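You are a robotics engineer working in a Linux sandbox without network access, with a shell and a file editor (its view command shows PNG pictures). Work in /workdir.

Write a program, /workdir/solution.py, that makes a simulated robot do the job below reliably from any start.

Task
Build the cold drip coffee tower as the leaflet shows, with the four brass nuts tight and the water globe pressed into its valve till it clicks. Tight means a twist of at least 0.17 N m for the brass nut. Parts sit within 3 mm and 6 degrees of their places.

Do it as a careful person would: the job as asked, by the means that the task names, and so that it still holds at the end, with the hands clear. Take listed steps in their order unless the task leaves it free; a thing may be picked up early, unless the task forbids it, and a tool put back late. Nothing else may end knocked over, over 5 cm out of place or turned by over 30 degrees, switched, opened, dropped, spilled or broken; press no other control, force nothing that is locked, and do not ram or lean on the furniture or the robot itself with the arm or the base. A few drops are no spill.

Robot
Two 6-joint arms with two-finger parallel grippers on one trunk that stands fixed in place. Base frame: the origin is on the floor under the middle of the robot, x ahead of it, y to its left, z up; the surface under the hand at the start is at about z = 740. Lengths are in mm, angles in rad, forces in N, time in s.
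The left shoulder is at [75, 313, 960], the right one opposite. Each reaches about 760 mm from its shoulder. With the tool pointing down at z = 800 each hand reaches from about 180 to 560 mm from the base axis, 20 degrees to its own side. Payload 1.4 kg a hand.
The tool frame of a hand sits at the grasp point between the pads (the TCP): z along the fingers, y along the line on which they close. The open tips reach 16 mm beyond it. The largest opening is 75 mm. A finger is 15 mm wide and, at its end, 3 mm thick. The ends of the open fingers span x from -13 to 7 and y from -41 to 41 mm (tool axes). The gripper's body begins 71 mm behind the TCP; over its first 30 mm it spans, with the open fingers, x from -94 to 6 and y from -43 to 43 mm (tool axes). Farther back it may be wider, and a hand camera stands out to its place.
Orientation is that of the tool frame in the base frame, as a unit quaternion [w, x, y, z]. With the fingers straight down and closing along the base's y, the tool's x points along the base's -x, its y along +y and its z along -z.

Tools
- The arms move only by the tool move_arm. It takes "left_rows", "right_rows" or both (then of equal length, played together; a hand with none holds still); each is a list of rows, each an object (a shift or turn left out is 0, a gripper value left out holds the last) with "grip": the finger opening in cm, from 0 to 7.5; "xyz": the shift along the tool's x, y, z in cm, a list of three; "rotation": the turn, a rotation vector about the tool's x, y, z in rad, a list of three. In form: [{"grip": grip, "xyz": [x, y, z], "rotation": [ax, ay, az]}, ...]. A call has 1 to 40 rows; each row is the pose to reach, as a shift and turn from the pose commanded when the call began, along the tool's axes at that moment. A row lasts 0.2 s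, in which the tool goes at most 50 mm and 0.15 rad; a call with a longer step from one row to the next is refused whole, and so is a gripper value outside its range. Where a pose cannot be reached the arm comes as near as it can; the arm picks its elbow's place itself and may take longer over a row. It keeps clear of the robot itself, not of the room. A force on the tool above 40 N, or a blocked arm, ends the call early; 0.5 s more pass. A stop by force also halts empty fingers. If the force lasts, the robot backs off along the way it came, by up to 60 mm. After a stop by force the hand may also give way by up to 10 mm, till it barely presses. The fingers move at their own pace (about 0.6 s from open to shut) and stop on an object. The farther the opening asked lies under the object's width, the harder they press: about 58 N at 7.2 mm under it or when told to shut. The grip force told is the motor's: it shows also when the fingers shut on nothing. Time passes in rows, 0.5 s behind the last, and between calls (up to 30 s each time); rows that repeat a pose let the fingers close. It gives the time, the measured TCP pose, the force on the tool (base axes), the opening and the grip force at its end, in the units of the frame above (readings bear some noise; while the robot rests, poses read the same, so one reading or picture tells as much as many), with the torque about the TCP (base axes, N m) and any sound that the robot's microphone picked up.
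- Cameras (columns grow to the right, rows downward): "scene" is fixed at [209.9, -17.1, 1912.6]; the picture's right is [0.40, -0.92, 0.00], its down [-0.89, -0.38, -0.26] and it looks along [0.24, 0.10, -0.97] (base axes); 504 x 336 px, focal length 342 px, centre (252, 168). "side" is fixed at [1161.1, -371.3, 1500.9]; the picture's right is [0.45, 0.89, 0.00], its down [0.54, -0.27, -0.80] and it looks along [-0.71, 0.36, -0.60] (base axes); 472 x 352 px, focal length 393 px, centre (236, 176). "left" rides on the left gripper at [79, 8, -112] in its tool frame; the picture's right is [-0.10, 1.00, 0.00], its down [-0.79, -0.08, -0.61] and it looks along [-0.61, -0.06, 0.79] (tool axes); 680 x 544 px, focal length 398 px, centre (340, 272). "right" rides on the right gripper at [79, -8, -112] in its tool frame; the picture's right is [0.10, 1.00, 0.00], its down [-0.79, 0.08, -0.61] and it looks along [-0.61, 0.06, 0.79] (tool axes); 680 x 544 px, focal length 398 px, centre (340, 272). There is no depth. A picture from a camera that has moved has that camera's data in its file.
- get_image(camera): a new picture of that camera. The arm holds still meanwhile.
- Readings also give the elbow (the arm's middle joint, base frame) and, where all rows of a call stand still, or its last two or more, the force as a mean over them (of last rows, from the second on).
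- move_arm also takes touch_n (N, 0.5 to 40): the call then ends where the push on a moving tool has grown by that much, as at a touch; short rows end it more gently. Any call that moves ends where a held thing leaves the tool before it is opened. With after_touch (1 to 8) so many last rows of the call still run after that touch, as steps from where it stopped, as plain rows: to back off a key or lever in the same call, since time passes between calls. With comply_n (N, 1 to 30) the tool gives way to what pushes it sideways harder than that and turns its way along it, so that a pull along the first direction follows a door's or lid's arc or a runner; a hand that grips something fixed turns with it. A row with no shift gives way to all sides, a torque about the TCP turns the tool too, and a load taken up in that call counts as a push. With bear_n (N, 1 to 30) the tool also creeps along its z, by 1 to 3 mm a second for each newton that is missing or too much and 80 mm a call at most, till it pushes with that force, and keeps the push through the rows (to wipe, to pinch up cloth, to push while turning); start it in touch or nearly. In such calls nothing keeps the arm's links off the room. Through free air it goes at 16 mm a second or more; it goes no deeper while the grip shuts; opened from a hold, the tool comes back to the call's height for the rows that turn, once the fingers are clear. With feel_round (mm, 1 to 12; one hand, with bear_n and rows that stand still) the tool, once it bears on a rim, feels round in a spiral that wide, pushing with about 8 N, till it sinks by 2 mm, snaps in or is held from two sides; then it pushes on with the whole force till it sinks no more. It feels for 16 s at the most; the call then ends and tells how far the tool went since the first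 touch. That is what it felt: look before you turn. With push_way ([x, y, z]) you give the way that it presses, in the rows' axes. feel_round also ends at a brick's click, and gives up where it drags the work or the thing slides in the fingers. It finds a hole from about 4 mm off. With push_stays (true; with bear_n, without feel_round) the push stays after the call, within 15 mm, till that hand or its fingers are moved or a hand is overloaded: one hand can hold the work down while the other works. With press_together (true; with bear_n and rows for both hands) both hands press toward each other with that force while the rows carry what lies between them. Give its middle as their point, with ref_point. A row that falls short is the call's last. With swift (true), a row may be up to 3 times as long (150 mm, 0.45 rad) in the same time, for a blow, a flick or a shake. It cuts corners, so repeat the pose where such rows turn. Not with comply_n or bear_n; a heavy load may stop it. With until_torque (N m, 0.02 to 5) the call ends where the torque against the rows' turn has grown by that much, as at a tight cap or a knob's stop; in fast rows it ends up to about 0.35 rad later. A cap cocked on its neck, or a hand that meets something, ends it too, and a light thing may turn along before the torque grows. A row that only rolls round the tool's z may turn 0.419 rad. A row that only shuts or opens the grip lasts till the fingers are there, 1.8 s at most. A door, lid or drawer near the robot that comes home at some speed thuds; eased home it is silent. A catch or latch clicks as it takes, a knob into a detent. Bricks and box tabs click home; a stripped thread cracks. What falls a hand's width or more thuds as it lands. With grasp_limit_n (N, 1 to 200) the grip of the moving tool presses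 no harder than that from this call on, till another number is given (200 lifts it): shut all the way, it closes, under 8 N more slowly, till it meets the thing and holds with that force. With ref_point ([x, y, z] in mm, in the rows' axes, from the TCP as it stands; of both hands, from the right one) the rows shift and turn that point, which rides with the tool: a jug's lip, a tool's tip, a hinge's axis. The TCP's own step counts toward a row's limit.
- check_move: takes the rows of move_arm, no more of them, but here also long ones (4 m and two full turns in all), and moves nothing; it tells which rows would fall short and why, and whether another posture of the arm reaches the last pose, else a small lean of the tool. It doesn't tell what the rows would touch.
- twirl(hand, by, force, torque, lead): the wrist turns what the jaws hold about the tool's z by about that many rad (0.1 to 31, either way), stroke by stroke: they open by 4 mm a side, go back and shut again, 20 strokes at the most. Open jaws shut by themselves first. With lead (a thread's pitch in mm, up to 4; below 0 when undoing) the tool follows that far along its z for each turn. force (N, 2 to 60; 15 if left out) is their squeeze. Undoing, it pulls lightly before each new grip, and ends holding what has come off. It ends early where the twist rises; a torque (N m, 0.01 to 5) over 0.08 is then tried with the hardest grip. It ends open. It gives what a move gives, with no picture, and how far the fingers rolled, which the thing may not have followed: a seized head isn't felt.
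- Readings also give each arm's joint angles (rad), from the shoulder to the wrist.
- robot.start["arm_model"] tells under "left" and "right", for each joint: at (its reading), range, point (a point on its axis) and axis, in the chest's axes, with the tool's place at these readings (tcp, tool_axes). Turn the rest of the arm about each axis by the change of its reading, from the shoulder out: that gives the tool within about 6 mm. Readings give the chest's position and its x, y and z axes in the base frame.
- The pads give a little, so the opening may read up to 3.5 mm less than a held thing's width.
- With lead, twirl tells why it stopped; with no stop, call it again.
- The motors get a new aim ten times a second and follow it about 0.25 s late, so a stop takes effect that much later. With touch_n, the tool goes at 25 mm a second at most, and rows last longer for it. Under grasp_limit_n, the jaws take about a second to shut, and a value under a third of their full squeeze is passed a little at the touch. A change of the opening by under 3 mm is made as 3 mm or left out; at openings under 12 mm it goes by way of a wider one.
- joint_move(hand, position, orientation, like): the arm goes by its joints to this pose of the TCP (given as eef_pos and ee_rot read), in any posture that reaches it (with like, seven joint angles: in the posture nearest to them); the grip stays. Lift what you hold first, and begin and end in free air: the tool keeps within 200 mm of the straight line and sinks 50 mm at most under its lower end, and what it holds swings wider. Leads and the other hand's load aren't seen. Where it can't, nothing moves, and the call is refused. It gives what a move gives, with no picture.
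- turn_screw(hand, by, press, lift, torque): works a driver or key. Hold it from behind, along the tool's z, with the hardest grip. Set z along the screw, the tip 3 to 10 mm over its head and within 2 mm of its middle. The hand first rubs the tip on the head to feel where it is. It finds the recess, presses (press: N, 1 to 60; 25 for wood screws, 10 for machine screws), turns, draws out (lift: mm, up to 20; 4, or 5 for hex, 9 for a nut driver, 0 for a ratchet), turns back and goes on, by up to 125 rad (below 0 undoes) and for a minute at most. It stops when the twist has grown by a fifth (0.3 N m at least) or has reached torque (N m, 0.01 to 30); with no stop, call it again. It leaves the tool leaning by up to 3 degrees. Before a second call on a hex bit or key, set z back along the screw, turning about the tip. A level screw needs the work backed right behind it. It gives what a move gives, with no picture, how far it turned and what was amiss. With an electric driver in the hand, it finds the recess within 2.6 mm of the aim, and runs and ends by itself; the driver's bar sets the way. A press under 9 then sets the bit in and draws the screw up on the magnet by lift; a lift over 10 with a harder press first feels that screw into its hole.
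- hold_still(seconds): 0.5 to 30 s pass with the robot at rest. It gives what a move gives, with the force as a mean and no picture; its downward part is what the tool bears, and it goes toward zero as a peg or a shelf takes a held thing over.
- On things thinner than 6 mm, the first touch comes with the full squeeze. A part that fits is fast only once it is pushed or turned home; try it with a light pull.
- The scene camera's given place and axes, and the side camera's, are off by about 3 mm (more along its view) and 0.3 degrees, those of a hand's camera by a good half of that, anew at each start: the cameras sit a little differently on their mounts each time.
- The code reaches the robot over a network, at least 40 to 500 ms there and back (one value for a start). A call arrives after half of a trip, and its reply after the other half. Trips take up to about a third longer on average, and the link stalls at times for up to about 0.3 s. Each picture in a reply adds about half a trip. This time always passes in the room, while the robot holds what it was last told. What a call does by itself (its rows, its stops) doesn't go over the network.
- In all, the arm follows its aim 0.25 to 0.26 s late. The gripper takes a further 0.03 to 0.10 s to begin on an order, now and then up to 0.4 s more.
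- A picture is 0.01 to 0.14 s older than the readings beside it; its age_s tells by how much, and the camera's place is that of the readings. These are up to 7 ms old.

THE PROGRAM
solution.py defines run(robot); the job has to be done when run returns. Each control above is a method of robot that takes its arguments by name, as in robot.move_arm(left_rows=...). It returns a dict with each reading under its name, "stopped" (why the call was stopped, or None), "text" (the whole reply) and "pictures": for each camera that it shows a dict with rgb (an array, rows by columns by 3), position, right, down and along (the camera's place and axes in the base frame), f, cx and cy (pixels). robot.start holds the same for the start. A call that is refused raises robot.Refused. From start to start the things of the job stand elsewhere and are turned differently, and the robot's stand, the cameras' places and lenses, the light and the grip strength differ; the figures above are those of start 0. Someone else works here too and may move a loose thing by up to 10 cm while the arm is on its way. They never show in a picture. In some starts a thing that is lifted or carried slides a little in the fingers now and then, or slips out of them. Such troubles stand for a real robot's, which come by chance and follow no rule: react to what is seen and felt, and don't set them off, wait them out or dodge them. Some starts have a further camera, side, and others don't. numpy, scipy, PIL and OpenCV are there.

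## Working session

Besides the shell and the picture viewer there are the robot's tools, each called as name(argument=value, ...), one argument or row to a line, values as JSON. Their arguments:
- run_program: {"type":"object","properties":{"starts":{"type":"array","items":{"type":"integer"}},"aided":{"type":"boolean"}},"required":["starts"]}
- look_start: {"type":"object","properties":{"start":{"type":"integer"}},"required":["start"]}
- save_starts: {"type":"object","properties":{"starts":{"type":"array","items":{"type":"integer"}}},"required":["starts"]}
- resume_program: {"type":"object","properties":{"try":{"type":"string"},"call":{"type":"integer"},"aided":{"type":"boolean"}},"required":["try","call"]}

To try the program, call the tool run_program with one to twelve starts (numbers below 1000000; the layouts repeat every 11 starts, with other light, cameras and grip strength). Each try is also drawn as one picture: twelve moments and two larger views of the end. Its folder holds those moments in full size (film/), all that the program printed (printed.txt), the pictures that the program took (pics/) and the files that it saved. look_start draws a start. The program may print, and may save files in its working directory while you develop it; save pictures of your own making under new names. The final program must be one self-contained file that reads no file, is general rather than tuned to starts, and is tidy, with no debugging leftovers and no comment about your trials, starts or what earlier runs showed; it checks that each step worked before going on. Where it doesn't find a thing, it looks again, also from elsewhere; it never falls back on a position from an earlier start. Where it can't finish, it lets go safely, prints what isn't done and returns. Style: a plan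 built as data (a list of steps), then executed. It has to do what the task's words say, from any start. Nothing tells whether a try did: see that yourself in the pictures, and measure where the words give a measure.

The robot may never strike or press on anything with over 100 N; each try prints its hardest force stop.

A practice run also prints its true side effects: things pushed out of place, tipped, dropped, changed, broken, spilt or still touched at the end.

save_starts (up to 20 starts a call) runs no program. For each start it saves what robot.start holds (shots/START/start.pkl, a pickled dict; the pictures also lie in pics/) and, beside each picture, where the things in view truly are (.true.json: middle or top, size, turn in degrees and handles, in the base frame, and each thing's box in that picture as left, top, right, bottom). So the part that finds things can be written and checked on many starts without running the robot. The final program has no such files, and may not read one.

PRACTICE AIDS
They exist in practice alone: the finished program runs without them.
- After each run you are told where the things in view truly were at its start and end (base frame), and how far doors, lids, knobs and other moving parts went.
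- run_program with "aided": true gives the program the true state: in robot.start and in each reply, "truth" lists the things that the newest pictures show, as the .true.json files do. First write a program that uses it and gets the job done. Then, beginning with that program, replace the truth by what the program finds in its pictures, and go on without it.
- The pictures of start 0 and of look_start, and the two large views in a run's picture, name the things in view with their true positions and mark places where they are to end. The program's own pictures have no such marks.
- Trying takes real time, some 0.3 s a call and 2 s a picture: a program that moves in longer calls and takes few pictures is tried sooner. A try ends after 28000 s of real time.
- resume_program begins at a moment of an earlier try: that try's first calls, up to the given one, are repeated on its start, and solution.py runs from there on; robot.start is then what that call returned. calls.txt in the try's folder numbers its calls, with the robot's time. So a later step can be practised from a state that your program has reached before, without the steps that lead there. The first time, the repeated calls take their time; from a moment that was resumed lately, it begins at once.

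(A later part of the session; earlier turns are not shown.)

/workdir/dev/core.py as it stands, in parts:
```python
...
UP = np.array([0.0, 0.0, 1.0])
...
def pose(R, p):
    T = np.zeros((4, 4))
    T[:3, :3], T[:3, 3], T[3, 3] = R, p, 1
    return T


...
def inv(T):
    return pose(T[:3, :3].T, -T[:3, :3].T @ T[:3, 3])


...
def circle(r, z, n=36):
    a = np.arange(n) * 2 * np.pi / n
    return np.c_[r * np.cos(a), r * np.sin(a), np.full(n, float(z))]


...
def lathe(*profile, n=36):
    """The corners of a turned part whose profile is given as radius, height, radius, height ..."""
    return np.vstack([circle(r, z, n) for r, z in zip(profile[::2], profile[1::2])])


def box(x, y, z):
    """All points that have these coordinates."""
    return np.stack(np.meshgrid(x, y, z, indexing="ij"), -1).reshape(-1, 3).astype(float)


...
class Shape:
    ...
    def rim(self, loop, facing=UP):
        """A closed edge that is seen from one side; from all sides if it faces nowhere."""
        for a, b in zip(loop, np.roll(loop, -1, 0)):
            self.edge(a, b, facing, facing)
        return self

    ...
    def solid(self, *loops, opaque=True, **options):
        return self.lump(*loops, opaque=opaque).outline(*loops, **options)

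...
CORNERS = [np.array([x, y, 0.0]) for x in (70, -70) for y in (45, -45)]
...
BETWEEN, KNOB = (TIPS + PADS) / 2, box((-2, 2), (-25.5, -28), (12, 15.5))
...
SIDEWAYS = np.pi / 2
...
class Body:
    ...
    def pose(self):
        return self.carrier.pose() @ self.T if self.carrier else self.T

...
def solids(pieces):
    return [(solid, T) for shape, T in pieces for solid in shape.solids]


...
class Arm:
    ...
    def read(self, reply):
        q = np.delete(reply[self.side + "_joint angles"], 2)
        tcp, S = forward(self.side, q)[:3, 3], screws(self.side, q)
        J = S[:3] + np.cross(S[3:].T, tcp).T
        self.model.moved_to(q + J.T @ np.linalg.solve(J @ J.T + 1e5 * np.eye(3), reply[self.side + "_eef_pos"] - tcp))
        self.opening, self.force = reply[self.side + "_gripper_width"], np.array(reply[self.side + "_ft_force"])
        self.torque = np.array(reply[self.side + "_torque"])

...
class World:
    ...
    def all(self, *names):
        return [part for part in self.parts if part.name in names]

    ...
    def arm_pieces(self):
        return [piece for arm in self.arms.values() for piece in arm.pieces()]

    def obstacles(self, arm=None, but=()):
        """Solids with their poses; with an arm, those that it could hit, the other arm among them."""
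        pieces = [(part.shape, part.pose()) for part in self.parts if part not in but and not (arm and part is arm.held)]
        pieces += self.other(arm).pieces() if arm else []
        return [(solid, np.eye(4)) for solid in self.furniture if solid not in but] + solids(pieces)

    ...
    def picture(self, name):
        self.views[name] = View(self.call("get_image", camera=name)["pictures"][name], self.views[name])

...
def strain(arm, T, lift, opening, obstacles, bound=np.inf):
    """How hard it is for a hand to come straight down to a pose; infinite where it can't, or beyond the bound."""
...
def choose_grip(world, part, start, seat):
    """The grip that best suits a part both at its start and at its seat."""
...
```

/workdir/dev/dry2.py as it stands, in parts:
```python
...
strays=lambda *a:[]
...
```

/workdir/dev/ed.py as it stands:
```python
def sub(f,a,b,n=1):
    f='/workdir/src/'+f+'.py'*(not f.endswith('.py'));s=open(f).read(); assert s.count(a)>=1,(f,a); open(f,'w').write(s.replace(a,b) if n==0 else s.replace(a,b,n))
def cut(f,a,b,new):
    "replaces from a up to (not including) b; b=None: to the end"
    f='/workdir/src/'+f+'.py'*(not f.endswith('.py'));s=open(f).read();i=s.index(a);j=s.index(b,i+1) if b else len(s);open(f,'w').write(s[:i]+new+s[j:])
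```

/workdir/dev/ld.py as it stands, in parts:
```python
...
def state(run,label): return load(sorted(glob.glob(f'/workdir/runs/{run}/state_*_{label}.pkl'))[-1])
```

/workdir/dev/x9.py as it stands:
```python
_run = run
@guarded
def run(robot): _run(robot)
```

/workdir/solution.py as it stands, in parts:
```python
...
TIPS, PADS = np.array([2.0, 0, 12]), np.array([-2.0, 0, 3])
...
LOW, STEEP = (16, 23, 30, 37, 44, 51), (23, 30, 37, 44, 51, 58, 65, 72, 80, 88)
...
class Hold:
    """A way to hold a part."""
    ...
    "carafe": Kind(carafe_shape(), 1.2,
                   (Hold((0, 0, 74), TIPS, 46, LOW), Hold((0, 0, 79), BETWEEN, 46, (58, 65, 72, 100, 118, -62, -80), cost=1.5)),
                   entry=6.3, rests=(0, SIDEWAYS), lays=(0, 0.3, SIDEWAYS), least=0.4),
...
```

```bash
cd /workdir/dev; cat ../src/k_nuts.py ../src/j_base.py; for s in 56 1030 83 84 85 86 87 88 89 90 91; do echo -n "$s: "; grep -c "tower is built" ../runs/039_start$s/out.txt | tr '\n' ' '; grep "press" ../runs/039_start$s/out.txt | tail -1 | awk '{print $3,$4}' | tr '\n' ' '; grep "press" ../runs/039_start$s/out.txt | tail -1 | grep -o "a [a-z ]*\(click\|snap\)[a-z ]*" | head -1; done
```

```text
# ---------------------------------------------------------------------------------- the nuts

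PITCH, THREAD = 1.0, 6.4
CLEAR, LIGHT = 38.0, 20.5       # openings
TIGHT, AIMED = 0.35, 0.45       # N m as read, which includes about 0.1 of the joints' friction


class Swing:
    """A hand that turns a nut. It can't point straight down on top of the tower, so it leans and swings about the nut."""

    def __init__(self, world, nut):
        """Chooses the arm and tilt that give the widest stroke."""
        self.world, self.nut, self.middle, choices = world, nut, 0.0, []
        obstacles, turns = world.obstacles(but=[nut]), np.arange(-1.5, 1.51, 0.05)
        for self.arm, self.tilt in itertools.product(world.arms.values(), np.radians((30, 37, 44, 51, 58))):
            for free, run in itertools.groupby(turns, lambda turn: self.free(turn, obstacles)):
                run = list(run)
                half = min((run[-1] - run[0]) / 2 - 0.03, 1.15)
                if free and half > 0.25:
                    choices.append((half - 0.6 * self.tilt, self.arm.side, self.tilt, np.mean(run), half))
        if not choices:
            raise Trouble("no hand can turn the nut")
        _, side, self.tilt, self.middle, self.half = max(choices)
        self.arm = world.arms[side]
        note("swing", side, np.degrees(self.tilt), self.middle, self.half)

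    def pose(self, turn, lift=0.0):
        point = apply(self.nut.pose(), (0, 0, 8.3 + lift))
        radial = np.arctan2(*(point - shoulder(self.arm.side))[1::-1])
        return hand_pose(point, radial + self.middle + turn, self.tilt) @ at(*-TIPS)

    def free(self, turn, obstacles):
        q, room = self.arm.model.solve(self.pose(turn, 3))
        return room > 0.07 and self.arm.clearance([q], obstacles, which=np.s_[1:4])[0] > 14

    def joints(self, turns):
        return [self.arm.reach(self.pose(turn)) for turn in turns]

    def go(self, turn):
        now = yaw_of(self.arm.pose() @ inv(self.pose(0)))
        self.arm.follow(self.joints(np.linspace(now, turn, int(abs(turn - now) / 0.12) + 4)[1:]))

    def leave(self):
        self.go(0)
        self.arm.line(self.pose(0, 25), step=8)

    def see(self):
        """Looks how high the nut is on its stud. Returns whether it is there."""
        nut, side = self.nut, self.arm.side
        self.world.look(side)
        for sway in (0.25, 1.0):
            nut.put(nut.carrier, at(0, 0, nut.T[2, 3]), [sway, sway, 1.2, 0.004, 0.004, 0.01])
            if self.world.observe(side, nut):
                note("thread", nut.T[:3, 3], sway)
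                return True
        return False

    def run_down(self, count, lowest):
        """Makes so many strokes with a light grip, which slips, or walks off the nut, once that is home."""
        arm, nut = self.arm, self.nut
        self.go(self.half)
        commands, grips = [arm.command], [CLEAR]
        for _ in range(count):
            nut.T[2, 3] = max(nut.T[2, 3] - PITCH * self.half / np.pi, lowest)
            for way, rows, push, grip in ((1, 13, -UP, LIGHT), (-1, 10, 0 * UP, CLEAR)):
                qs = self.joints(way * self.half * np.cos(np.linspace(0, np.pi, rows)))
                commands += commands[-1:] + arm.leading(qs[0], qs[1:], push)[:-1]
                grips += [grip] * rows
        stopped = arm.send(commands[1:] + commands[-1:], grip=grips[1:] + [CLEAR], swift=True)["stopped"]
        if stopped and "left the tool" not in stopped:
            raise Trouble("the hand was stopped at a nut")
        if stopped:
            arm.grip(CLEAR)
            self.go(self.half)

    def wrench(self):
        """Turns the nut with the full grip, a little at a time, if and as far as it resists. Returns the most that it took."""
        arm, twists = self.arm, [0.0]
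        turns = np.arange(min(self.half, 0.6), -self.half, -0.05)
        self.go(turns[0])
        arm.shake(self.pose(turns[0]))
        arm.grip(0)
        for turn in turns[1:]:
            stopped = arm.send(arm.leading(arm.q, self.joints([turn]), twist=-1000 * max(twists[-1] - 0.1, 0)))["stopped"]
            twists.append((arm.torque - np.cross(arm.pose()[:3, :3] @ TIPS, arm.force) / 1000)[2])
            if stopped or twists[-1] > AIMED or len(twists) > 9 and max(twists[-4:]) < 0.19:
                break
        note("twists", np.array(twists), arm.force, arm.opening)
        if max(twists) > 0.25:
            # The pillar has turned along in its holes; going back a little centres it again.
            arm.follow(self.joints(turn + np.array([0.05, 0.1, 0.15])))
        arm.grip(CLEAR)
        return max(twists)


def screw(world, name, pillar, seat):
    """Sets a nut on a pillar's stud and turns it till it is tight."""
    nut = fit(world, name, pillar, shifted(seat, THREAD * UP))
    swing, down, twist, tight = Swing(world, nut), seat[2, 3], 0.0, 0
    arm = swing.arm
    world.other(arm).park()
    arm.travel(swing.pose(0, 25), grip=CLEAR)
    if not swing.see():
        raise nut.missed()
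    arm.line(swing.pose(0), step=5)
    for _ in range(16):
        if twist < 0.28:
            swing.run_down(int(np.clip((nut.T[2, 3] - down - 0.6) / PITCH * np.pi / swing.half, 3, 7)), down)
            if not swing.see():
                swing.leave()
                if not swing.see():
                    raise nut.missed()
                arm.line(swing.pose(0), step=5)
        twist = swing.wrench() if nut.T[2, 3] - down < 2 else 0.0
        tight += twist > TIGHT
        if twist > AIMED or tight > 1:
            swing.leave()
            return nut
    raise Trouble("a nut does not get tight")


# ------------------------------------------------------------- bringing the base within reach

SITE, SITE_YAW = np.array([412.0, 0.0, TABLE]), -1.05
GYRATION = 75.0
EFFORT = {"nut": 0, "carafe": 3, "filter": 3, "lid": 3, "shelf": 5}      # of moving a thing out of the base's way


def facing(base):
    """The base's pose with its long axis to the robot's right, as the leaflet has it."""
    return base.pose() @ at(0, 0, 0, np.pi * (base.pose()[1, 0] > 0))


def towed(T, pin, end):
    """The poses that the base goes through when a point of it is pulled straight to a place."""
    poses, way = [T], end - apply(T, pin)
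    n = int(np.linalg.norm(way) / 12) + 1
    for _ in range(n):
        x, y, _ = T[:3, :3] @ pin
        R = rz((x * way[1] - y * way[0]) / n / (GYRATION ** 2 + pin @ pin)) @ T[:3, :3]
        T = pose(R, apply(T, pin) + way / n - R @ pin)
        poses.append(T)
    return poses


def pinches(corner):
    """Tool poses in the base's frame with one fingertip in a corner hole and the other on a side next to it."""
    x, y, _ = corner
    for tilt, heading in itertools.product(np.radians((30, 37, 44, 51)), np.arange(4) * np.pi / 2):
        wall = (x, np.sign(y) * 56.3) if abs(np.cos(heading)) > 0.5 else (np.sign(x) * 81.3, y)
        tip = at(*wall, 22.6 - 5.5 * np.sin(2 * tilt), heading) @ at(-5.5 * np.cos(2 * tilt), 0, 0)
        yield tip @ hand_pose((0, 0, 0), 0, tilt) @ at(-7, 0, -16)


def choose_pinch(world, corner, track, obstacles):
    """The cost, arm and tool pose that suit a tow best."""
    best = np.inf, None, None
    for arm, grip in itertools.product(world.arms.values(), pinches(corner)):
        cost = 0.0
        for T in (track[0], track[-1], track[len(track) // 2]):
            cost += strain(arm, T @ grip, 30, 19, obstacles, best[0] - cost) if cost < best[0] else np.inf
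        best = (cost, arm, grip) if cost < best[0] else best
    return best


def plan_tow(world, base):
    """Up to two pulls, each a corner and the base's track, that bring the base nearest to the site; and what has to make way."""
    start, skin = facing(base), base.shape.skin()[::3]
    plans = []
    for offset, (first, second) in itertools.product(box(range(0, 120, 14), range(-56, 70, 14), (0,)), itertools.permutations(CORNERS[1::2])):
        site = at(*SITE + offset, SITE_YAW)
        whole = towed(start, first, apply(site, first))
        plans.append([(first, whole)])
        plans += [[(first, whole[:k + 1]), (second, towed(whole[k], second, apply(site, second)))] for k in range(2, len(whole), 3)]

    def cost(plan):
        end = plan[-1][1][-1] if plan else start
        return np.linalg.norm(end[:3, 3] - SITE) / 12 + abs(yaw_of(end) - SITE_YAW) / 0.2 + 2 * len(plan)

    def blocks(part, points):
        room = clearances(points, solids([(part.shape, part.pose())]))
        return room.min() < 23 if part.name == "nut" else room[-1] < 18 or room.min() < min(room[0] - 4, 8)

    best, things = (cost([]), [], []), [part for part in world.parts if part is not base and not part.carrier]
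    for plan in itertools.takewhile(lambda plan: cost(plan) < best[0], sorted(plans, key=cost)):
        points = np.array([apply(T, skin) for _, track in plan for T in track])
        blocking = [part for part in things if blocks(part, points)]
        total = cost(plan) + sum(EFFORT.get(part.name, np.inf) for part in blocking)
        if total < best[0] and points[-1, :, 0].min() > world.edge - 15:
            obstacles = world.obstacles(but=[base, *blocking])
            best = (total, plan, blocking) if all(choose_pinch(world, *pull, obstacles)[0] < np.inf for pull in plan) else best
    return best[1:]


def tow(world, base, corner, track):
    """Takes the base by the wall of a corner hole and pulls it, letting it swing in behind."""
    cost, arm, grip = choose_pinch(world, corner, track, world.obstacles(but=[base]))
    if cost == np.inf:
        raise Trouble("the base is out of reach")
    note("drag", arm.side, cost, np.degrees(np.arccos(-grip[2, 2])), grip[:3, 3], track[-1][:2, 3], np.degrees(yaw_of(track[-1])))
    pin = apply(grip, (7, 0, 16)) * (1, 1, 0)
    end = apply(track[-1], pin)
    arm.travel(shifted(facing(base) @ grip, 35 * UP), grip=18.5)
    base.loosen(NUDGED)
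    if base not in world.look(arm.side, base):
        raise base.missed()
    arm.line(shifted(facing(base) @ grip, 11 * UP), step=5)
    world.look(arm.side, base)
    arm.settle(shifted(facing(base) @ grip, 11 * UP), TIPS, 1.0)
    arm.line(facing(base) @ grip, step=2.5)
    arm.shake(facing(base) @ grip, -3 * UP)
    arm.send([arm.command] * 3, grip=0)
    note("pinch", arm.opening, (arm.pose() - facing(base) @ grip)[:3, 3])
    force, held, left = 5.0, 8 < arm.opening < 14, [np.inf] * 3
    for _ in range(len(track) + 3):
        way = end - apply(facing(base), pin)
        left.append(np.linalg.norm(way))
        if not held or left[-1] < 7 or left[-1] > left[-4] - 5:
            break
        poses, in_hand = [T @ grip for T in towed(facing(base), pin, end)[1:3]], inv(arm.pose()) @ base.pose()
        arm.line(*poses, step=5, push=force * unit(way) - 3 * UP)
        lag = poses[-1][:3, 3] - arm.pose()[:3, 3]
        force, held = np.clip(force + 0.2 * lag @ unit(way), 2, 14), arm.opening > 8
        if held:
            T = arm.pose() @ in_hand
            base.put(None, at(*T[:2, 3], TABLE, yaw_of(T)), [3, 3, 0.15, 0.001, 0.001, 0.05])
            held = base in world.look(arm.side, base) and (arm.pose() - base.pose() @ grip)[2, 3] < 7
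            note("slip", force, arm.opening, (arm.pose() - facing(base) @ grip)[:3, 3], facing(base)[:2, 3], np.degrees(yaw_of(facing(base))))
    arm.grip(18.5)
    arm.rise(35, step=6)
    base.loosen(4 * NUDGED)
    if base not in world.look(arm.side, base):
        raise base.missed()
    note("base at", base.pose()[:3, 3], np.degrees(yaw_of(facing(base))))


def bring_base(world):
    """Pulls the base to where the hands can reach the top of the tower."""
    base, arm = world.all("base")[0], world.loaded_arm()
    if arm:
        put_back(world, arm)
        take_stock(world)
    for _ in range(6):
        (plan, blocking), start = plan_tow(world, base), base.middle()
        if not plan:
            break
        for part in sorted(blocking, key=lambda part: part.middle()[0]):
            set_aside(world, part, lane=solids((base.shape, T) for _, track in plan for T in track))
        glance(world)
        tow(world, base, *plan[0])
        if apart(base.middle(), start) < 8 and apart(base.middle(), SITE) < 45:
            break
    base.turn_about(facing(base))
    base.home = None, base.T
    return base
56: 1 press 28 1030: 1 press 28 83: 1 press 28 84: 1 press 28 85: 1 press 28 86: 1 press 24 87: 1 press 28 88: 1 press 28 89: 1 press 28 90: 1 press 28 91: 1 press 28 
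```

```bash
cd /workdir/dev; python3 - <<'E'
import re,glob
for d in sorted(glob.glob('/workdir/runs/039_start*')):
    t=open(d+'/out.txt').read()
    tw=[max(map(float,m.split())) for m in re.findall(r'twists \[([^\]]*)\]',t)]
    print(d.split('start')[1],[x for x in tw if x>0.3],len(tw), re.findall(r'press (\d+).*\d ([a-z][a-z ]+) \[',t)[-1:], 'STOPs',len(re.findall('STOP',t)), 'SLID',len(re.findall('SLID',t)))
E
for s in 1030 84 91; do grep -B14 -m1 "^nut [0-9]: the nut is not" ../runs/039_start$s/out.txt | cut -c1-130 | grep -v "pillar\|shelf\|rack\|base" ; grep -A60 -m1 "^nut [0-9]: the nut is not" ../runs/039_start$s/out.txt | grep "confirm\|in pick\|in glance\|in screw\|in place" | cut -c1-130|head -5; done
```

```text
1030 [0.47, 0.45, 0.46, 0.45] 8 [('28', 'snap')] STOPs 3 SLID 2
56 [0.5, 0.45, 0.49, 0.47] 9 [('28', 'snap')] STOPs 0 SLID 3
83 [0.46, 0.49, 0.47, 0.53] 9 [('28', 'snap')] STOPs 0 SLID 2
84 [0.48, 0.56, 0.46, 0.54] 10 [('28', 'snap')] STOPs 3 SLID 2
85 [0.51, 0.5, 0.49, 0.62] 11 [('28', 'snap')] STOPs 5 SLID 3
86 [0.47, 0.47, 0.46, 0.47] 7 [('24', 'snap')] STOPs 2 SLID 1
87 [0.46, 0.51, 0.45, 0.52] 9 [('28', 'snap')] STOPs 0 SLID 2
88 [0.45, 0.48, 0.46, 0.53] 7 [('28', 'snap')] STOPs 4 SLID 0
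89 [0.47, 0.49, 0.47, 0.48] 7 [('28', 'snap')] STOPs 1 SLID 0
90 [0.53, 0.55, 0.52, 0.46] 8 [('28', 'snap')] STOPs 4 SLID 0
91 [0.48, 0.49, 0.49, 0.48] 9 [('28', 'snap')] STOPs 4 SLID 7
92 [] 0 [] STOPs 3 SLID 0
      right nut ok 0.60 s0 n70 d[-0.1 -0.1 -0. ]
[662 t1722] thread [ -0.01  -0.09 123.72] 0.25
[674 t1741] twists [0.   0.14 0.09 0.08 0.11 0.06 0.09 0.13 0.11 0.11] [4.2 1.7 1.6] 22.4
      right nut ok 0.63 s1 n70 d[-0.2 -0.1  0.2]
[679 t1762] thread [ -0.03  -0.14 122.82] 0.25
[688 t1777] twists [0.   0.28 0.27 0.3  0.35 0.39 0.45] [ 3.4 -0.7  0.4] 22.1
[693 t1784] fit nut left 0.43 44.0 [-3.45  5.97 17.72] 24 0.01
      left nut NO 0.01 s0 n71 d[-0. -0.  0.]
nut 3: the nut is not where it should be
  File "solution.py", line 2258, in screw
  File "solution.py", line 1685, in pick
[709 t1836] confirm nut [ 352.44 -123.91  748.27] 0.0 [1.48, 0.91, 0.33, 0.33]
[580 t1262] fit nut right 0.64 44.0 [-5.97 -3.45 17.72] 24 0.0
      right nut NO 0.02 s0 n71 d[-0.   0.1  0. ]
nut 1: the nut is not where it should be
  File "solution.py", line 2258, in screw
  File "solution.py", line 1685, in pick
[596 t1304] confirm nut [ 399.07 -145.31  748.23] 0.0 [1.55, 1.05, 1.04, 0.94]
      left nut ok 0.67 s0 n74 d[-0.  -0.1 -0.2]
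[863 t2048] thread [  0.    -0.03 128.72] 0.25
      left nut ok 0.69 s0 n71 d[ 0.  -0.1  0.4]
[871 t2094] thread [  0.06  -0.02 126.63] 0.25
      left nut ok 0.64 s0 n71 d[-0.  -0.   0.1]
[878 t2135] thread [  0.01  -0.01 124.23] 0.25
      left nut ok 0.64 s0 n71 d[-0.  -0.1  0.3]
[883 t2160] thread [  0.02  -0.01 123.08] 0.25
[892 t2173] twists [0.   0.23 0.24 0.19 0.25 0.34 0.49] [ 1.7 -3.7  1.7] 22.1
[897 t2179] fit nut left 0.42 37.0 [-4.87 -2.81 18.49] 24 0.0
      left nut NO 0.04 s0 n73 d[-0.3 -0.1 -0.2]
nut 4: the nut is not where it should be
  File "solution.py", line 2258, in screw
  File "solution.py", line 1685, in pick
[910 t2203] confirm nut [430.77 395.57 748.25] 0.0 [1.59, 1.1, 0.9, 0.9]
```

```bash
cd /workdir/dev; python3 - <<'E'
import re,glob
for d in sorted(glob.glob('/workdir/runs/03[569]_start*')):
    t=open(d+'/out.txt').read()
    for m in re.finditer(r'fit carafe (\w+) \S+ (\S+) .*?pick miss \[([^\]]*)\].*?closed (\S+) \[([^\]]*)\]',t,re.S):
        print(d.split('start')[1],m[1][0],m[2],m[3].split()[2],m[4],m[5].split()[2],end=' | ')
E
echo; grep -h "force on the tool" ../runs/03[569]_start*/out.txt | cut -c1-100 | head
```

```text
1008 r 23.0 -0.36 44.9 -2.66 | 1008 r 30.0 0.16 45.2 -3.01 | 60 r 30.0 0.01 45.1 -2.41 | 60 r 23.0 -0.4 44.8 -1.83 | 61 r 23.0 -0.51 44.9 -1.68 | 62 r 23.0 -2.09 45.1 -1.72 | 63 l 37.0 -0.81 44.9 -3.65 | 64 r 30.0 0.03 45.1 -0.84 | 64 r 23.0 -1.2 44.8 -1.28 | 65 r 23.0 -0.88 45.4 -3.89 | 66 r 23.0 0.03 44.8 -2.25 | 67 r 23.0 -0.04 45.0 -3.11 | 67 r 16.0 -0.45 45.2 -3.56 | 68 l 37.0 -1.35 45.2 -2.36 | 69 r 23.0 0.65 45.2 -1.97 | 69 r 100.0 0.24 19.2 -0.26 | 70 r 23.0 -0.95 44.8 -2.38 | 71 r 30.0 -2.06 45.1 -1.62 | 72 r 23.0 -0.44 45.0 -3.14 | 73 r 23.0 0.72 45.1 -2.1 | 74 r 37.0 -0.41 44.8 -2.86 | 75 r 30.0 0.28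 44.9 -2.25 | 76 r 23.0 -1.32 45.5 -2.75 | 77 r 23.0 -0.69 45.1 -4.87 | 78 r 23.0 -0.78 45.1 -2.45 | 79 r 23.0 -1.37 45.4 -1.54 | 80 r 23.0 -0.05 45.1 -5.73 | 81 r 23.0 0.4 45.0 -2.85 | 82 r 30.0 -0.38 45.1 -2.57 | 1030 r 23.0 -1.16 44.9 -3.23 | 56 r 23.0 -0.44 45.3 -1.7 | 83 r 23.0 -0.31 45.4 -1.36 | 84 r 23.0 0.16 45.1 -3.23 | 85 r 37.0 -1.21 44.7 -1.15 | 86 r 30.0 -0.35 45.1 -2.86 | 87 r 30.0 0.56 44.8 -2.06 | 88 r 23.0 -1.09 45.2 -1.7 | 89 r 23.0 -0.67 45.3 -1.81 | 90 r 30.0 0.43 44.8 -3.09 | 91 r 23.0 -1.12 45.0 -3.04 | 92 r 23.0 -0.29 44.9 -4.44 | 92 r 16.0 0.41 45.0 -3.75 | 
[151 t323] STOP right stopped in row 2 (right hand): the force on the tool passed its limit at 40 N 
```

```bash
cd /workdir/dev; export OMP_NUM_THREADS=1; python3 - <<'E'
from ed import *
sub('c_parts','Hold((0, 0, 74), TIPS, 46, LOW)','Hold((0, 0, 77), TIPS, 46, LOW)')
E
cat build.py; cd ..; python3 dev/build.py final; awk 'length>132{print FILENAME":"NR": "length": "$0}' solution.py; grep -n "note(\|report(\|keep(\|mishap(\|dbg\|open(\|pickle\|truth" solution.py; wc -l solution.py; cat src/b_shape.py; sed -n 75,170p src/e_world.py
```

```text
#!/usr/bin/env python3
"build.py [tail.py]: src/*.py -> dev/core.py ; solution.py = core + dev tail, or the final file"
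import glob,sys,re
src=''.join(open(f).read() for f in sorted(glob.glob('/workdir/src/*.py')))
open('/workdir/dev/core.py','w').write(src)
clean=re.sub(r'\n# dbg\{.*?# \}dbg\n','\n',src,flags=re.S)
clean=''.join(l for l in clean.splitlines(True) if not re.match(r'\s*(note|report|keep|mishap)\(',l) and not l.rstrip().endswith('# dbg'))
clean=re.sub(r'\n{4,}','\n\n\n',clean).rstrip()+'\n'
compile(clean,'final','exec');open('/workdir/dev/final.py','w').write(clean)
if len(sys.argv)>1:
    open('/workdir/solution.py','w').write(clean if sys.argv[1]=='final' else src.rstrip()+'\n\n\n'+''.join(open(f).read() for f in sys.argv[1:]))
solution.py:349: 137:     return shape.solid(lathe(neck, body[-1], neck, top), creases=False, opaque=False, where=upright_edges).rim(circle(neck, top), 0 * UP)
solution.py:458: 133:                   [Hold((0, 0, 14), TIPS, 34, (*STEEP, -10, -30, 100), s * a, cost=2) for s in (1, -1) for a in (1, SIDEWAYS, 2.15)],
solution.py:461: 134:                   (Hold((0, 0, 77), PADS, 52, (*STEEP[3:], 100, -80)), Hold((0, 0, -14), BETWEEN, 24, (135, 147, 165, -133), cost=2)),
solution.py:1242: 133:         posed = [(solid, inv(camera) @ T) for solid, T in self.obstacles(but=[self.table, *but]) + solids(arms or self.arm_pieces())]
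solution.py:1255: 138:         """Looks for a part in a camera's last picture. Returns the fit, if it scores enough, and how it depends on the filter's state."""
solution.py:1326: 139:     """A measure of how well a camera, given its name, its pose and the arms' pieces, sees each of these groups of parts around a point."""
solution.py:1328: 133:         seen = [sum(np.sum(cdist([point], world.in_sight(name, part, camera, arms)) < radius) for part in group) for group in groups]
solution.py:1362: 134:     """Takes pictures of the table and yields each camera's name. The hands look around a place, first where nothing has been seen."""
solution.py:1454: 143:     return [(rack, T) for rack, T in seats if not any(other.carrier is rack and apart(other.T[:3, 3], T[:3, 3]) < 15 for other in world.parts)]
solution.py:1468: 133:             found += [(0.7, T) for T in strays(world, camera, part) if all(apart(T[:3, 3], other[:3, 3]) > 15 for _, other in found)]
solution.py:1944: 134:     yield [(grip, T, T @ lay, T @ lay) for T in places if grip.arm and strain(grip.arm, T @ lay @ grip.T, 45, 75, obstacles) < np.inf]
solution.py:1973: 136:         grip, part = min(((choose_grip(world, part, part.pose(), seat), part) for part in parts[:2]), key=lambda choice: choice[0].cost)
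solution.py:2043: 142:     for offset, (first, second) in itertools.product(box(range(0, 120, 14), range(-56, 70, 14), (0,)), itertools.permutations(CORNERS[1::2])):
2308 solution.py
# ------------------------------------------------------------------------------------ shapes

def circle(r, z, n=36):
    a = np.arange(n) * 2 * np.pi / n
    return np.c_[r * np.cos(a), r * np.sin(a), np.full(n, float(z))]


def rectangle(a, b, z, r=0.0):
    """The corners of an a by b rectangle at height z, rounded with radius r."""
    return np.array([[sx * (a / 2 - r) + r * np.cos(t + k * np.pi / 2), sy * (b / 2 - r) + r * np.sin(t + k * np.pi / 2), z]
                     for k, (sx, sy) in enumerate(((1, 1), (-1, 1), (-1, -1), (1, -1)))
                     for t in (np.linspace(0, np.pi / 2, 5) if r else [0])])


def fence(a, b, z=0.0):
    """Points all along the sides of an a by b rectangle."""
    corners = rectangle(a, b, z)
    return np.vstack([np.linspace(p, q, 5)[1:] for p, q in zip(corners, np.roll(corners, 1, 0))])


def square(a, z):
    return rectangle(a, a, z)


def lathe(*profile, n=36):
    """The corners of a turned part whose profile is given as radius, height, radius, height ..."""
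    return np.vstack([circle(r, z, n) for r, z in zip(profile[::2], profile[1::2])])


def box(x, y, z):
    """All points that have these coordinates."""
    return np.stack(np.meshgrid(x, y, z, indexing="ij"), -1).reshape(-1, 3).astype(float)


class Solid:
    """A convex lump: its faces as planes, a ball around it, and points spread over its skin."""

    def __init__(self, corners, opaque=True):
        self.hull, self.opaque = ConvexHull(corners), opaque
        planes = self.hull.equations
        self.planes = planes[np.unique(np.round(planes, 3), axis=0, return_index=True)[1]]
        self.middle = (corners.min(0) + corners.max(0)) / 2
        self.radius = np.linalg.norm(corners - self.middle, axis=1).max()

    def skin(self, spacing):
        points = [self.hull.points[self.hull.vertices]]
        for corners in self.hull.points[self.hull.simplices]:
            n = int(np.linalg.norm(corners - np.roll(corners, 1, 0), axis=1).max() / spacing * 2) + 1
            points.append(np.array([(i, j, n - i - j) for i in range(n + 1) for j in range(n + 1 - i)]) @ corners / n)
        points = np.vstack(points)
        return points[np.unique(np.round(points / spacing), axis=0, return_index=True)[1]]

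    def distance(self, points):
        """A lower bound of each point's distance; negative inside."""
        return (points @ self.planes[:, :3].T + self.planes[:, 3]).max(-1)

    def hides(self, eye, points):
        towards = (points - eye) @ self.planes[:, :3].T
        t = -(self.planes[:, :3] @ eye + self.planes[:, 3] + 0.5) / np.where(np.abs(towards) < 1e-9, 1e-9, towards)
        return np.where(towards < 0, t, 0).max(1) < np.where(towards >= 0, t, 1).min(1)


class Shape:
    """Convex solids, and samples along the edges that a camera can find.

    A sample is a point, its edge's direction, the normals of the two faces that meet there, and
    whether the edge is a crease, which shows also where it is not part of the outline. Warmth is
    the least logarithm of red over blue that the shape shows beside its edges.
    """

    def __init__(self, warmth=-9.0, step=3.0, spacing=9.0):
        self.step, self.spacing, self.edges, self.solids, self._skin = step, spacing, np.zeros((0, 13)), [], None
        self.warmth, self.paints, self.period = warmth, [], 0.0

    def edge(self, a, b, first=UP, second=UP, crease=True):
        n = max(1, round(np.linalg.norm(b - a) / self.step))
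        samples = [np.r_[a + (b - a) * (i + 0.5) / n, unit(b - a), first, second, crease] for i in range(n)]
        self.edges = np.vstack([self.edges] + samples)
        return self

    def rim(self, loop, facing=UP):
        """A closed edge that is seen from one side; from all sides if it faces nowhere."""
        for a, b in zip(loop, np.roll(loop, -1, 0)):
            self.edge(a, b, facing, facing)
        return self

    def lump(self, *loops, opaque=True):
        """A solid whose edges are not looked for."""
        self.solids.append(Solid(np.vstack(loops), opaque))
        return self

    def outline(self, *loops, creases=True, where=lambda a, b: True):
        hull = ConvexHull(np.vstack(loops))
        normals = hull.equations[:, :3]
        for i, corners in enumerate(hull.simplices):
            for k, j in enumerate(hull.neighbors[i]):
                a, b = hull.points[np.delete(corners, k)]
                if j > i and normals[i] @ normals[j] < 0.99999 and where(a, b):
                    self.edge(a, b, normals[i], normals[j], creases and normals[i] @ normals[j] < 0.8)
        return self

    def solid(self, *loops, opaque=True, **options):
        return self.lump(*loops, opaque=opaque).outline(*loops, **options)

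    def paint(self, colour, *points):
        """Level points at which a colour shows from above while the shape rests on the table."""
        self.paints.append((colour, np.vstack(points)))
        return self

    def repeats(self, period):
        """The turn after which the shape looks the same; it is 0 for a round one."""
        self.period = period
        return self

    def skin(self):
        if self._skin is None:
            self._skin = np.vstack([solid.skin(self.spacing) for solid in self.solids])
        return self._skin

    def lying(self, lean):
        """The pose in which the shape lies on the ground over the origin, tipped by an angle."""
        points = self.skin() @ ry(lean).T
        return pose(ry(lean), (-(points[:, 0].min() + points[:, 0].max()) / 2, 0, -points[:, 2].min()))


def upright_edges(a, b):
    return abs(a[2] - b[2]) > 0.1


        super().__init__(belief, name, KINDS[name].shape, carrier, T, sigma)
        self.kind, self.fitted, self.doubted, self.tried = KINDS[name], False, False, []
        self.home = self.bound = carrier, T

    def points(self):
        return apply(self.pose(), self.shape.skin())

    def middle(self):
        points = self.points()
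        return (points.min(0) + points.max(0)) / 2

    def root(self):
        """The lowest part of the stack that this one is in."""
        return self.carrier.root() if isinstance(self.carrier, Part) else self

    def missed(self):
        """Puts the part's place in doubt, and returns the trouble to raise."""
        self.doubted = self.root().doubted = True
        return Trouble(f"the {self.name} is not where it should be")


class ArmModel:
    """Where an arm truly is for its readings: joint offsets, play, sag, and the seat of its shoulder."""

    OFFSET = np.array([0.015, 0.015, 0.02, 0.06, 0.04, 0.025])
    PLAY = np.array([0.0015, 0.0015, 0.002, 0.003, 0.003, 0.004])
    SAG = np.array([0.0, 0.006, 0.008, 0.012, 0.012, 0.0])
    SEAT = np.array([14.0, 10.0, 8.0, 0.006, 0.006, 0.001])

    def __init__(self, belief, side):
        self.belief, self.side, self.errors = belief, side, np.zeros(24)
        self.span = belief.enrol(self, np.r_[self.OFFSET, self.PLAY, self.SAG, self.SEAT])
        self.q = None

    def correct(self, change):
        self.errors += change

    def moved_to(self, q):
        """New readings; what was learnt about the play fades with the way that the joints have gone."""
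        if self.q is not None:
            keep = np.exp(-np.abs(q - self.q) / 0.25 - np.linalg.norm(q - self.q) / 0.8)
            play, P = slice(self.span.start + 6, self.span.start + 12), self.belief.P
            self.errors[6:12] *= keep
            P[play, :] *= keep[:, None]
            P[:, play] *= keep
            self.belief.loosen(play, np.diag(self.PLAY * np.sqrt(1 - keep ** 2)))
        self.q = q

    def levers(self, q):
        """The lever of the hand's weight about each joint, in units of 300 mm."""
        F = frames(self.side, q)
        hand, (x, y, _) = apply(F[6], -0.5 * HAND), axes(self.side, F).T
        dx, dy, _ = np.array([hand - T[:3, 3] for T in F[:6]]).T
        return (y * dx - x * dy) / 300

    def joint_errors(self, q):
        return self.errors[:6] + self.errors[6:12] + self.errors[12:18] * self.levers(q)

    def seat(self):
        T = pose(np.eye(3), shoulder(self.side))
        return T @ exp(self.errors[18:]) @ inv(T)

    def frames(self, q=None):
        q = self.q if q is None else q
        seat = self.seat()
        return [seat @ T for T in frames(self.side, q + self.joint_errors(q))]

    def pose(self, q=None):
        return self.frames(q)[-1]

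    def jacobian(self):
        S = adjoint(self.seat()) @ screws(self.side, self.q + self.joint_errors(self.q))
        H = np.zeros((6, len(self.belief.P)))
        H[:, self.span] = np.c_[S, S, S * self.levers(self.q), adjoint(self.seat() @ pose(np.eye(3), shoulder(self.side)))]
        return H

    def solve(self, T):
        """The readings at which the tool is truly at T, and the room that is left there."""
        q, room = inverse(self.side, inv(self.seat()) @ T)
        reading = q - self.joint_errors(q)
        return reading, min(room, inverse(self.side, forward(self.side, reading))[1])

# dbg{

def report(*what):
    pass


def note(*what):
    pass
# }dbg
```

```bash
cd /workdir/dev; export OMP_NUM_THREADS=1; python3 - <<'E'
from ed import *
sub('c_parts','''    return shape.solid(lathe(neck, body[-1], neck, top), creases=False, opaque=False, where=upright_edges).rim(circle(neck, top), 0 * UP)
''','''    shape.solid(lathe(neck, body[-1], neck, top), creases=False, opaque=False, where=upright_edges)
    return shape.rim(circle(neck, top), 0 * UP)
''')
sub('c_parts','''s * a, cost=2) for s in (1, -1) for a in (1, SIDEWAYS, 2.15)],''','''s * a, cost=2)
                   for s in (1, -1) for a in (1, SIDEWAYS, 2.15)],''')
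sub('c_parts','''100, -80)), Hold((0, 0, -14), BETWEEN''','''100, -80)),
                   Hold((0, 0, -14), BETWEEN''')
sub('g_room','''        posed = [(solid, inv(camera) @ T) for solid, T in self.obstacles(but=[self.table, *but]) + solids(arms or self.arm_pieces())]
''','''        things = self.obstacles(but=[self.table, *but]) + solids(arms or self.arm_pieces())
        posed = [(solid, inv(camera) @ T) for solid, T in things]
''')
sub('g_room','''"""Looks for a part in a camera's last picture. Returns the fit, if it scores enough, and how it depends on the filter's state."""''','''"""Looks for a part in a camera's last picture. Returns the fit, if good enough, and its slope by the filter's state."""''')
sub('h_find','''"""A measure of how well a camera, given its name, its pose and the arms' pieces, sees each of these groups of parts around a point."""''','''"""A measure of how well a camera (its name, its pose, the arms' pieces) sees each group of parts around a point."""''')
sub('h_find','''< radius) for part in group) for group in groups]''','''< radius) for part in group)
                for group in groups]''')
sub('h_find','''"""Takes pictures of the table and yields each camera's name. The hands look around a place, first where nothing has been seen."""''','''"""Takes pictures of the table and yields each camera's name. The hands look around a place, first where no one has."""''')
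sub('h_find','''    return [(rack, T) for rack, T in seats if not any(''','''    return [(rack, T) for rack, T in seats
            if not any(''')
sub('h_find','''strays(world, camera, part) if all(''','''strays(world, camera, part)
                      if all(''')
sub('i_hand','''for T in places if grip.arm and strain(''','''for T in places
           if grip.arm and strain(''')
sub('i_hand','''        grip, part = min(((choose_grip(world, part, part.pose(), seat), part) for part in parts[:2]), key=lambda choice: choice[0].cost)
''','''        choices = [(choose_grip(world, part, part.pose(), seat), part) for part in parts[:2]]
        grip, part = min(choices, key=lambda choice: choice[0].cost)
''')
sub('j_base','''    plans = []
    for offset, (first, second) in itertools.product(box(range(0, 120, 14), range(-56, 70, 14), (0,)), itertools.permutations(CORNERS[1::2])):
''','''    plans, offsets = [], box(range(0, 120, 14), range(-56, 70, 14), (0,))
    for offset, (first, second) in itertools.product(offsets, itertools.permutations(CORNERS[1::2])):
''')
E
cd ..; python3 dev/build.py dev/common.py dev/x9.py; cd dev; python3 lint.py; (timeout 400 python3 dry2.py 7 0.03 52 > /tmp/dry_a.txt 2>&1 &); timeout 400 python3 dry2.py 5 0.03 49 | tail -6; sleep 5; tail -6 /tmp/dry_a.txt; diff -r src_039 ../src | grep -c '^[<>]'
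```

```text
undefined set()
unused set()
unused attr set()
2317 lines; long: 0 max 132
start 49
pale pillar 1: the pale pillar is not where it should be
      ['fit', 'place'] 
pale pillar 3: the pale pillar is not where it should be
      ['fit', 'fetch', 'pick', 'pick'] 
  end 78s sim 1505 mishaps 2 gaps [25.991 27.553 29.221]
start 52
base: the nut is not where it should be
      ['bring_base', 'set_aside', 'pick', 'pick'] 
  end 77s sim 1502 mishaps 1 gaps [16.684 27.308 29.053]
39
```

```bash
cd /workdir && python3 dev/build.py final && wc -l solution.py && python3 -m py_compile solution.py && grep -nE "pickle|truth|open\(|note\(|report\(|keep\(" solution.py | head; python3 dev/lint.py 2>&1 | tail -5; sed -n 1,40p solution.py
```

```text
2317 solution.py
undefined set()
unused set()
unused attr set()
2317 lines; long: 0 max 132
"""Builds the cold drip coffee tower.

Every part is known by its shape and is tracked by its edges in the pictures. One Kalman filter
holds the places of the parts together with the errors of the arms and cameras, so each look
also calibrates the hand that took it. PLAN, at the end of the file, lists the leaflet's steps.
Lengths are in mm and angles in rad; a pose is a 4 x 4 matrix.
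"""
import contextlib
import functools
import itertools
from dataclasses import dataclass

import cv2
import numpy as np
from scipy.spatial import ConvexHull
from scipy.spatial.distance import cdist
from scipy.spatial.transform import Rotation

TABLE = 740.0
UP = np.array([0.0, 0.0, 1.0])


class Trouble(Exception):
    """A step did not come out as it should."""


# ---------------------------------------------------------------------------------- geometry

def rx(a):
    c, s = np.cos(a), np.sin(a)
    return np.array([[1, 0, 0], [0, c, -s], [0, s, c]])


def ry(a):
    c, s = np.cos(a), np.sin(a)
    return np.array([[c, 0, s], [0, 1, 0], [-s, 0, c]])


def rz(a):
    c, s = np.cos(a), np.sin(a)
```

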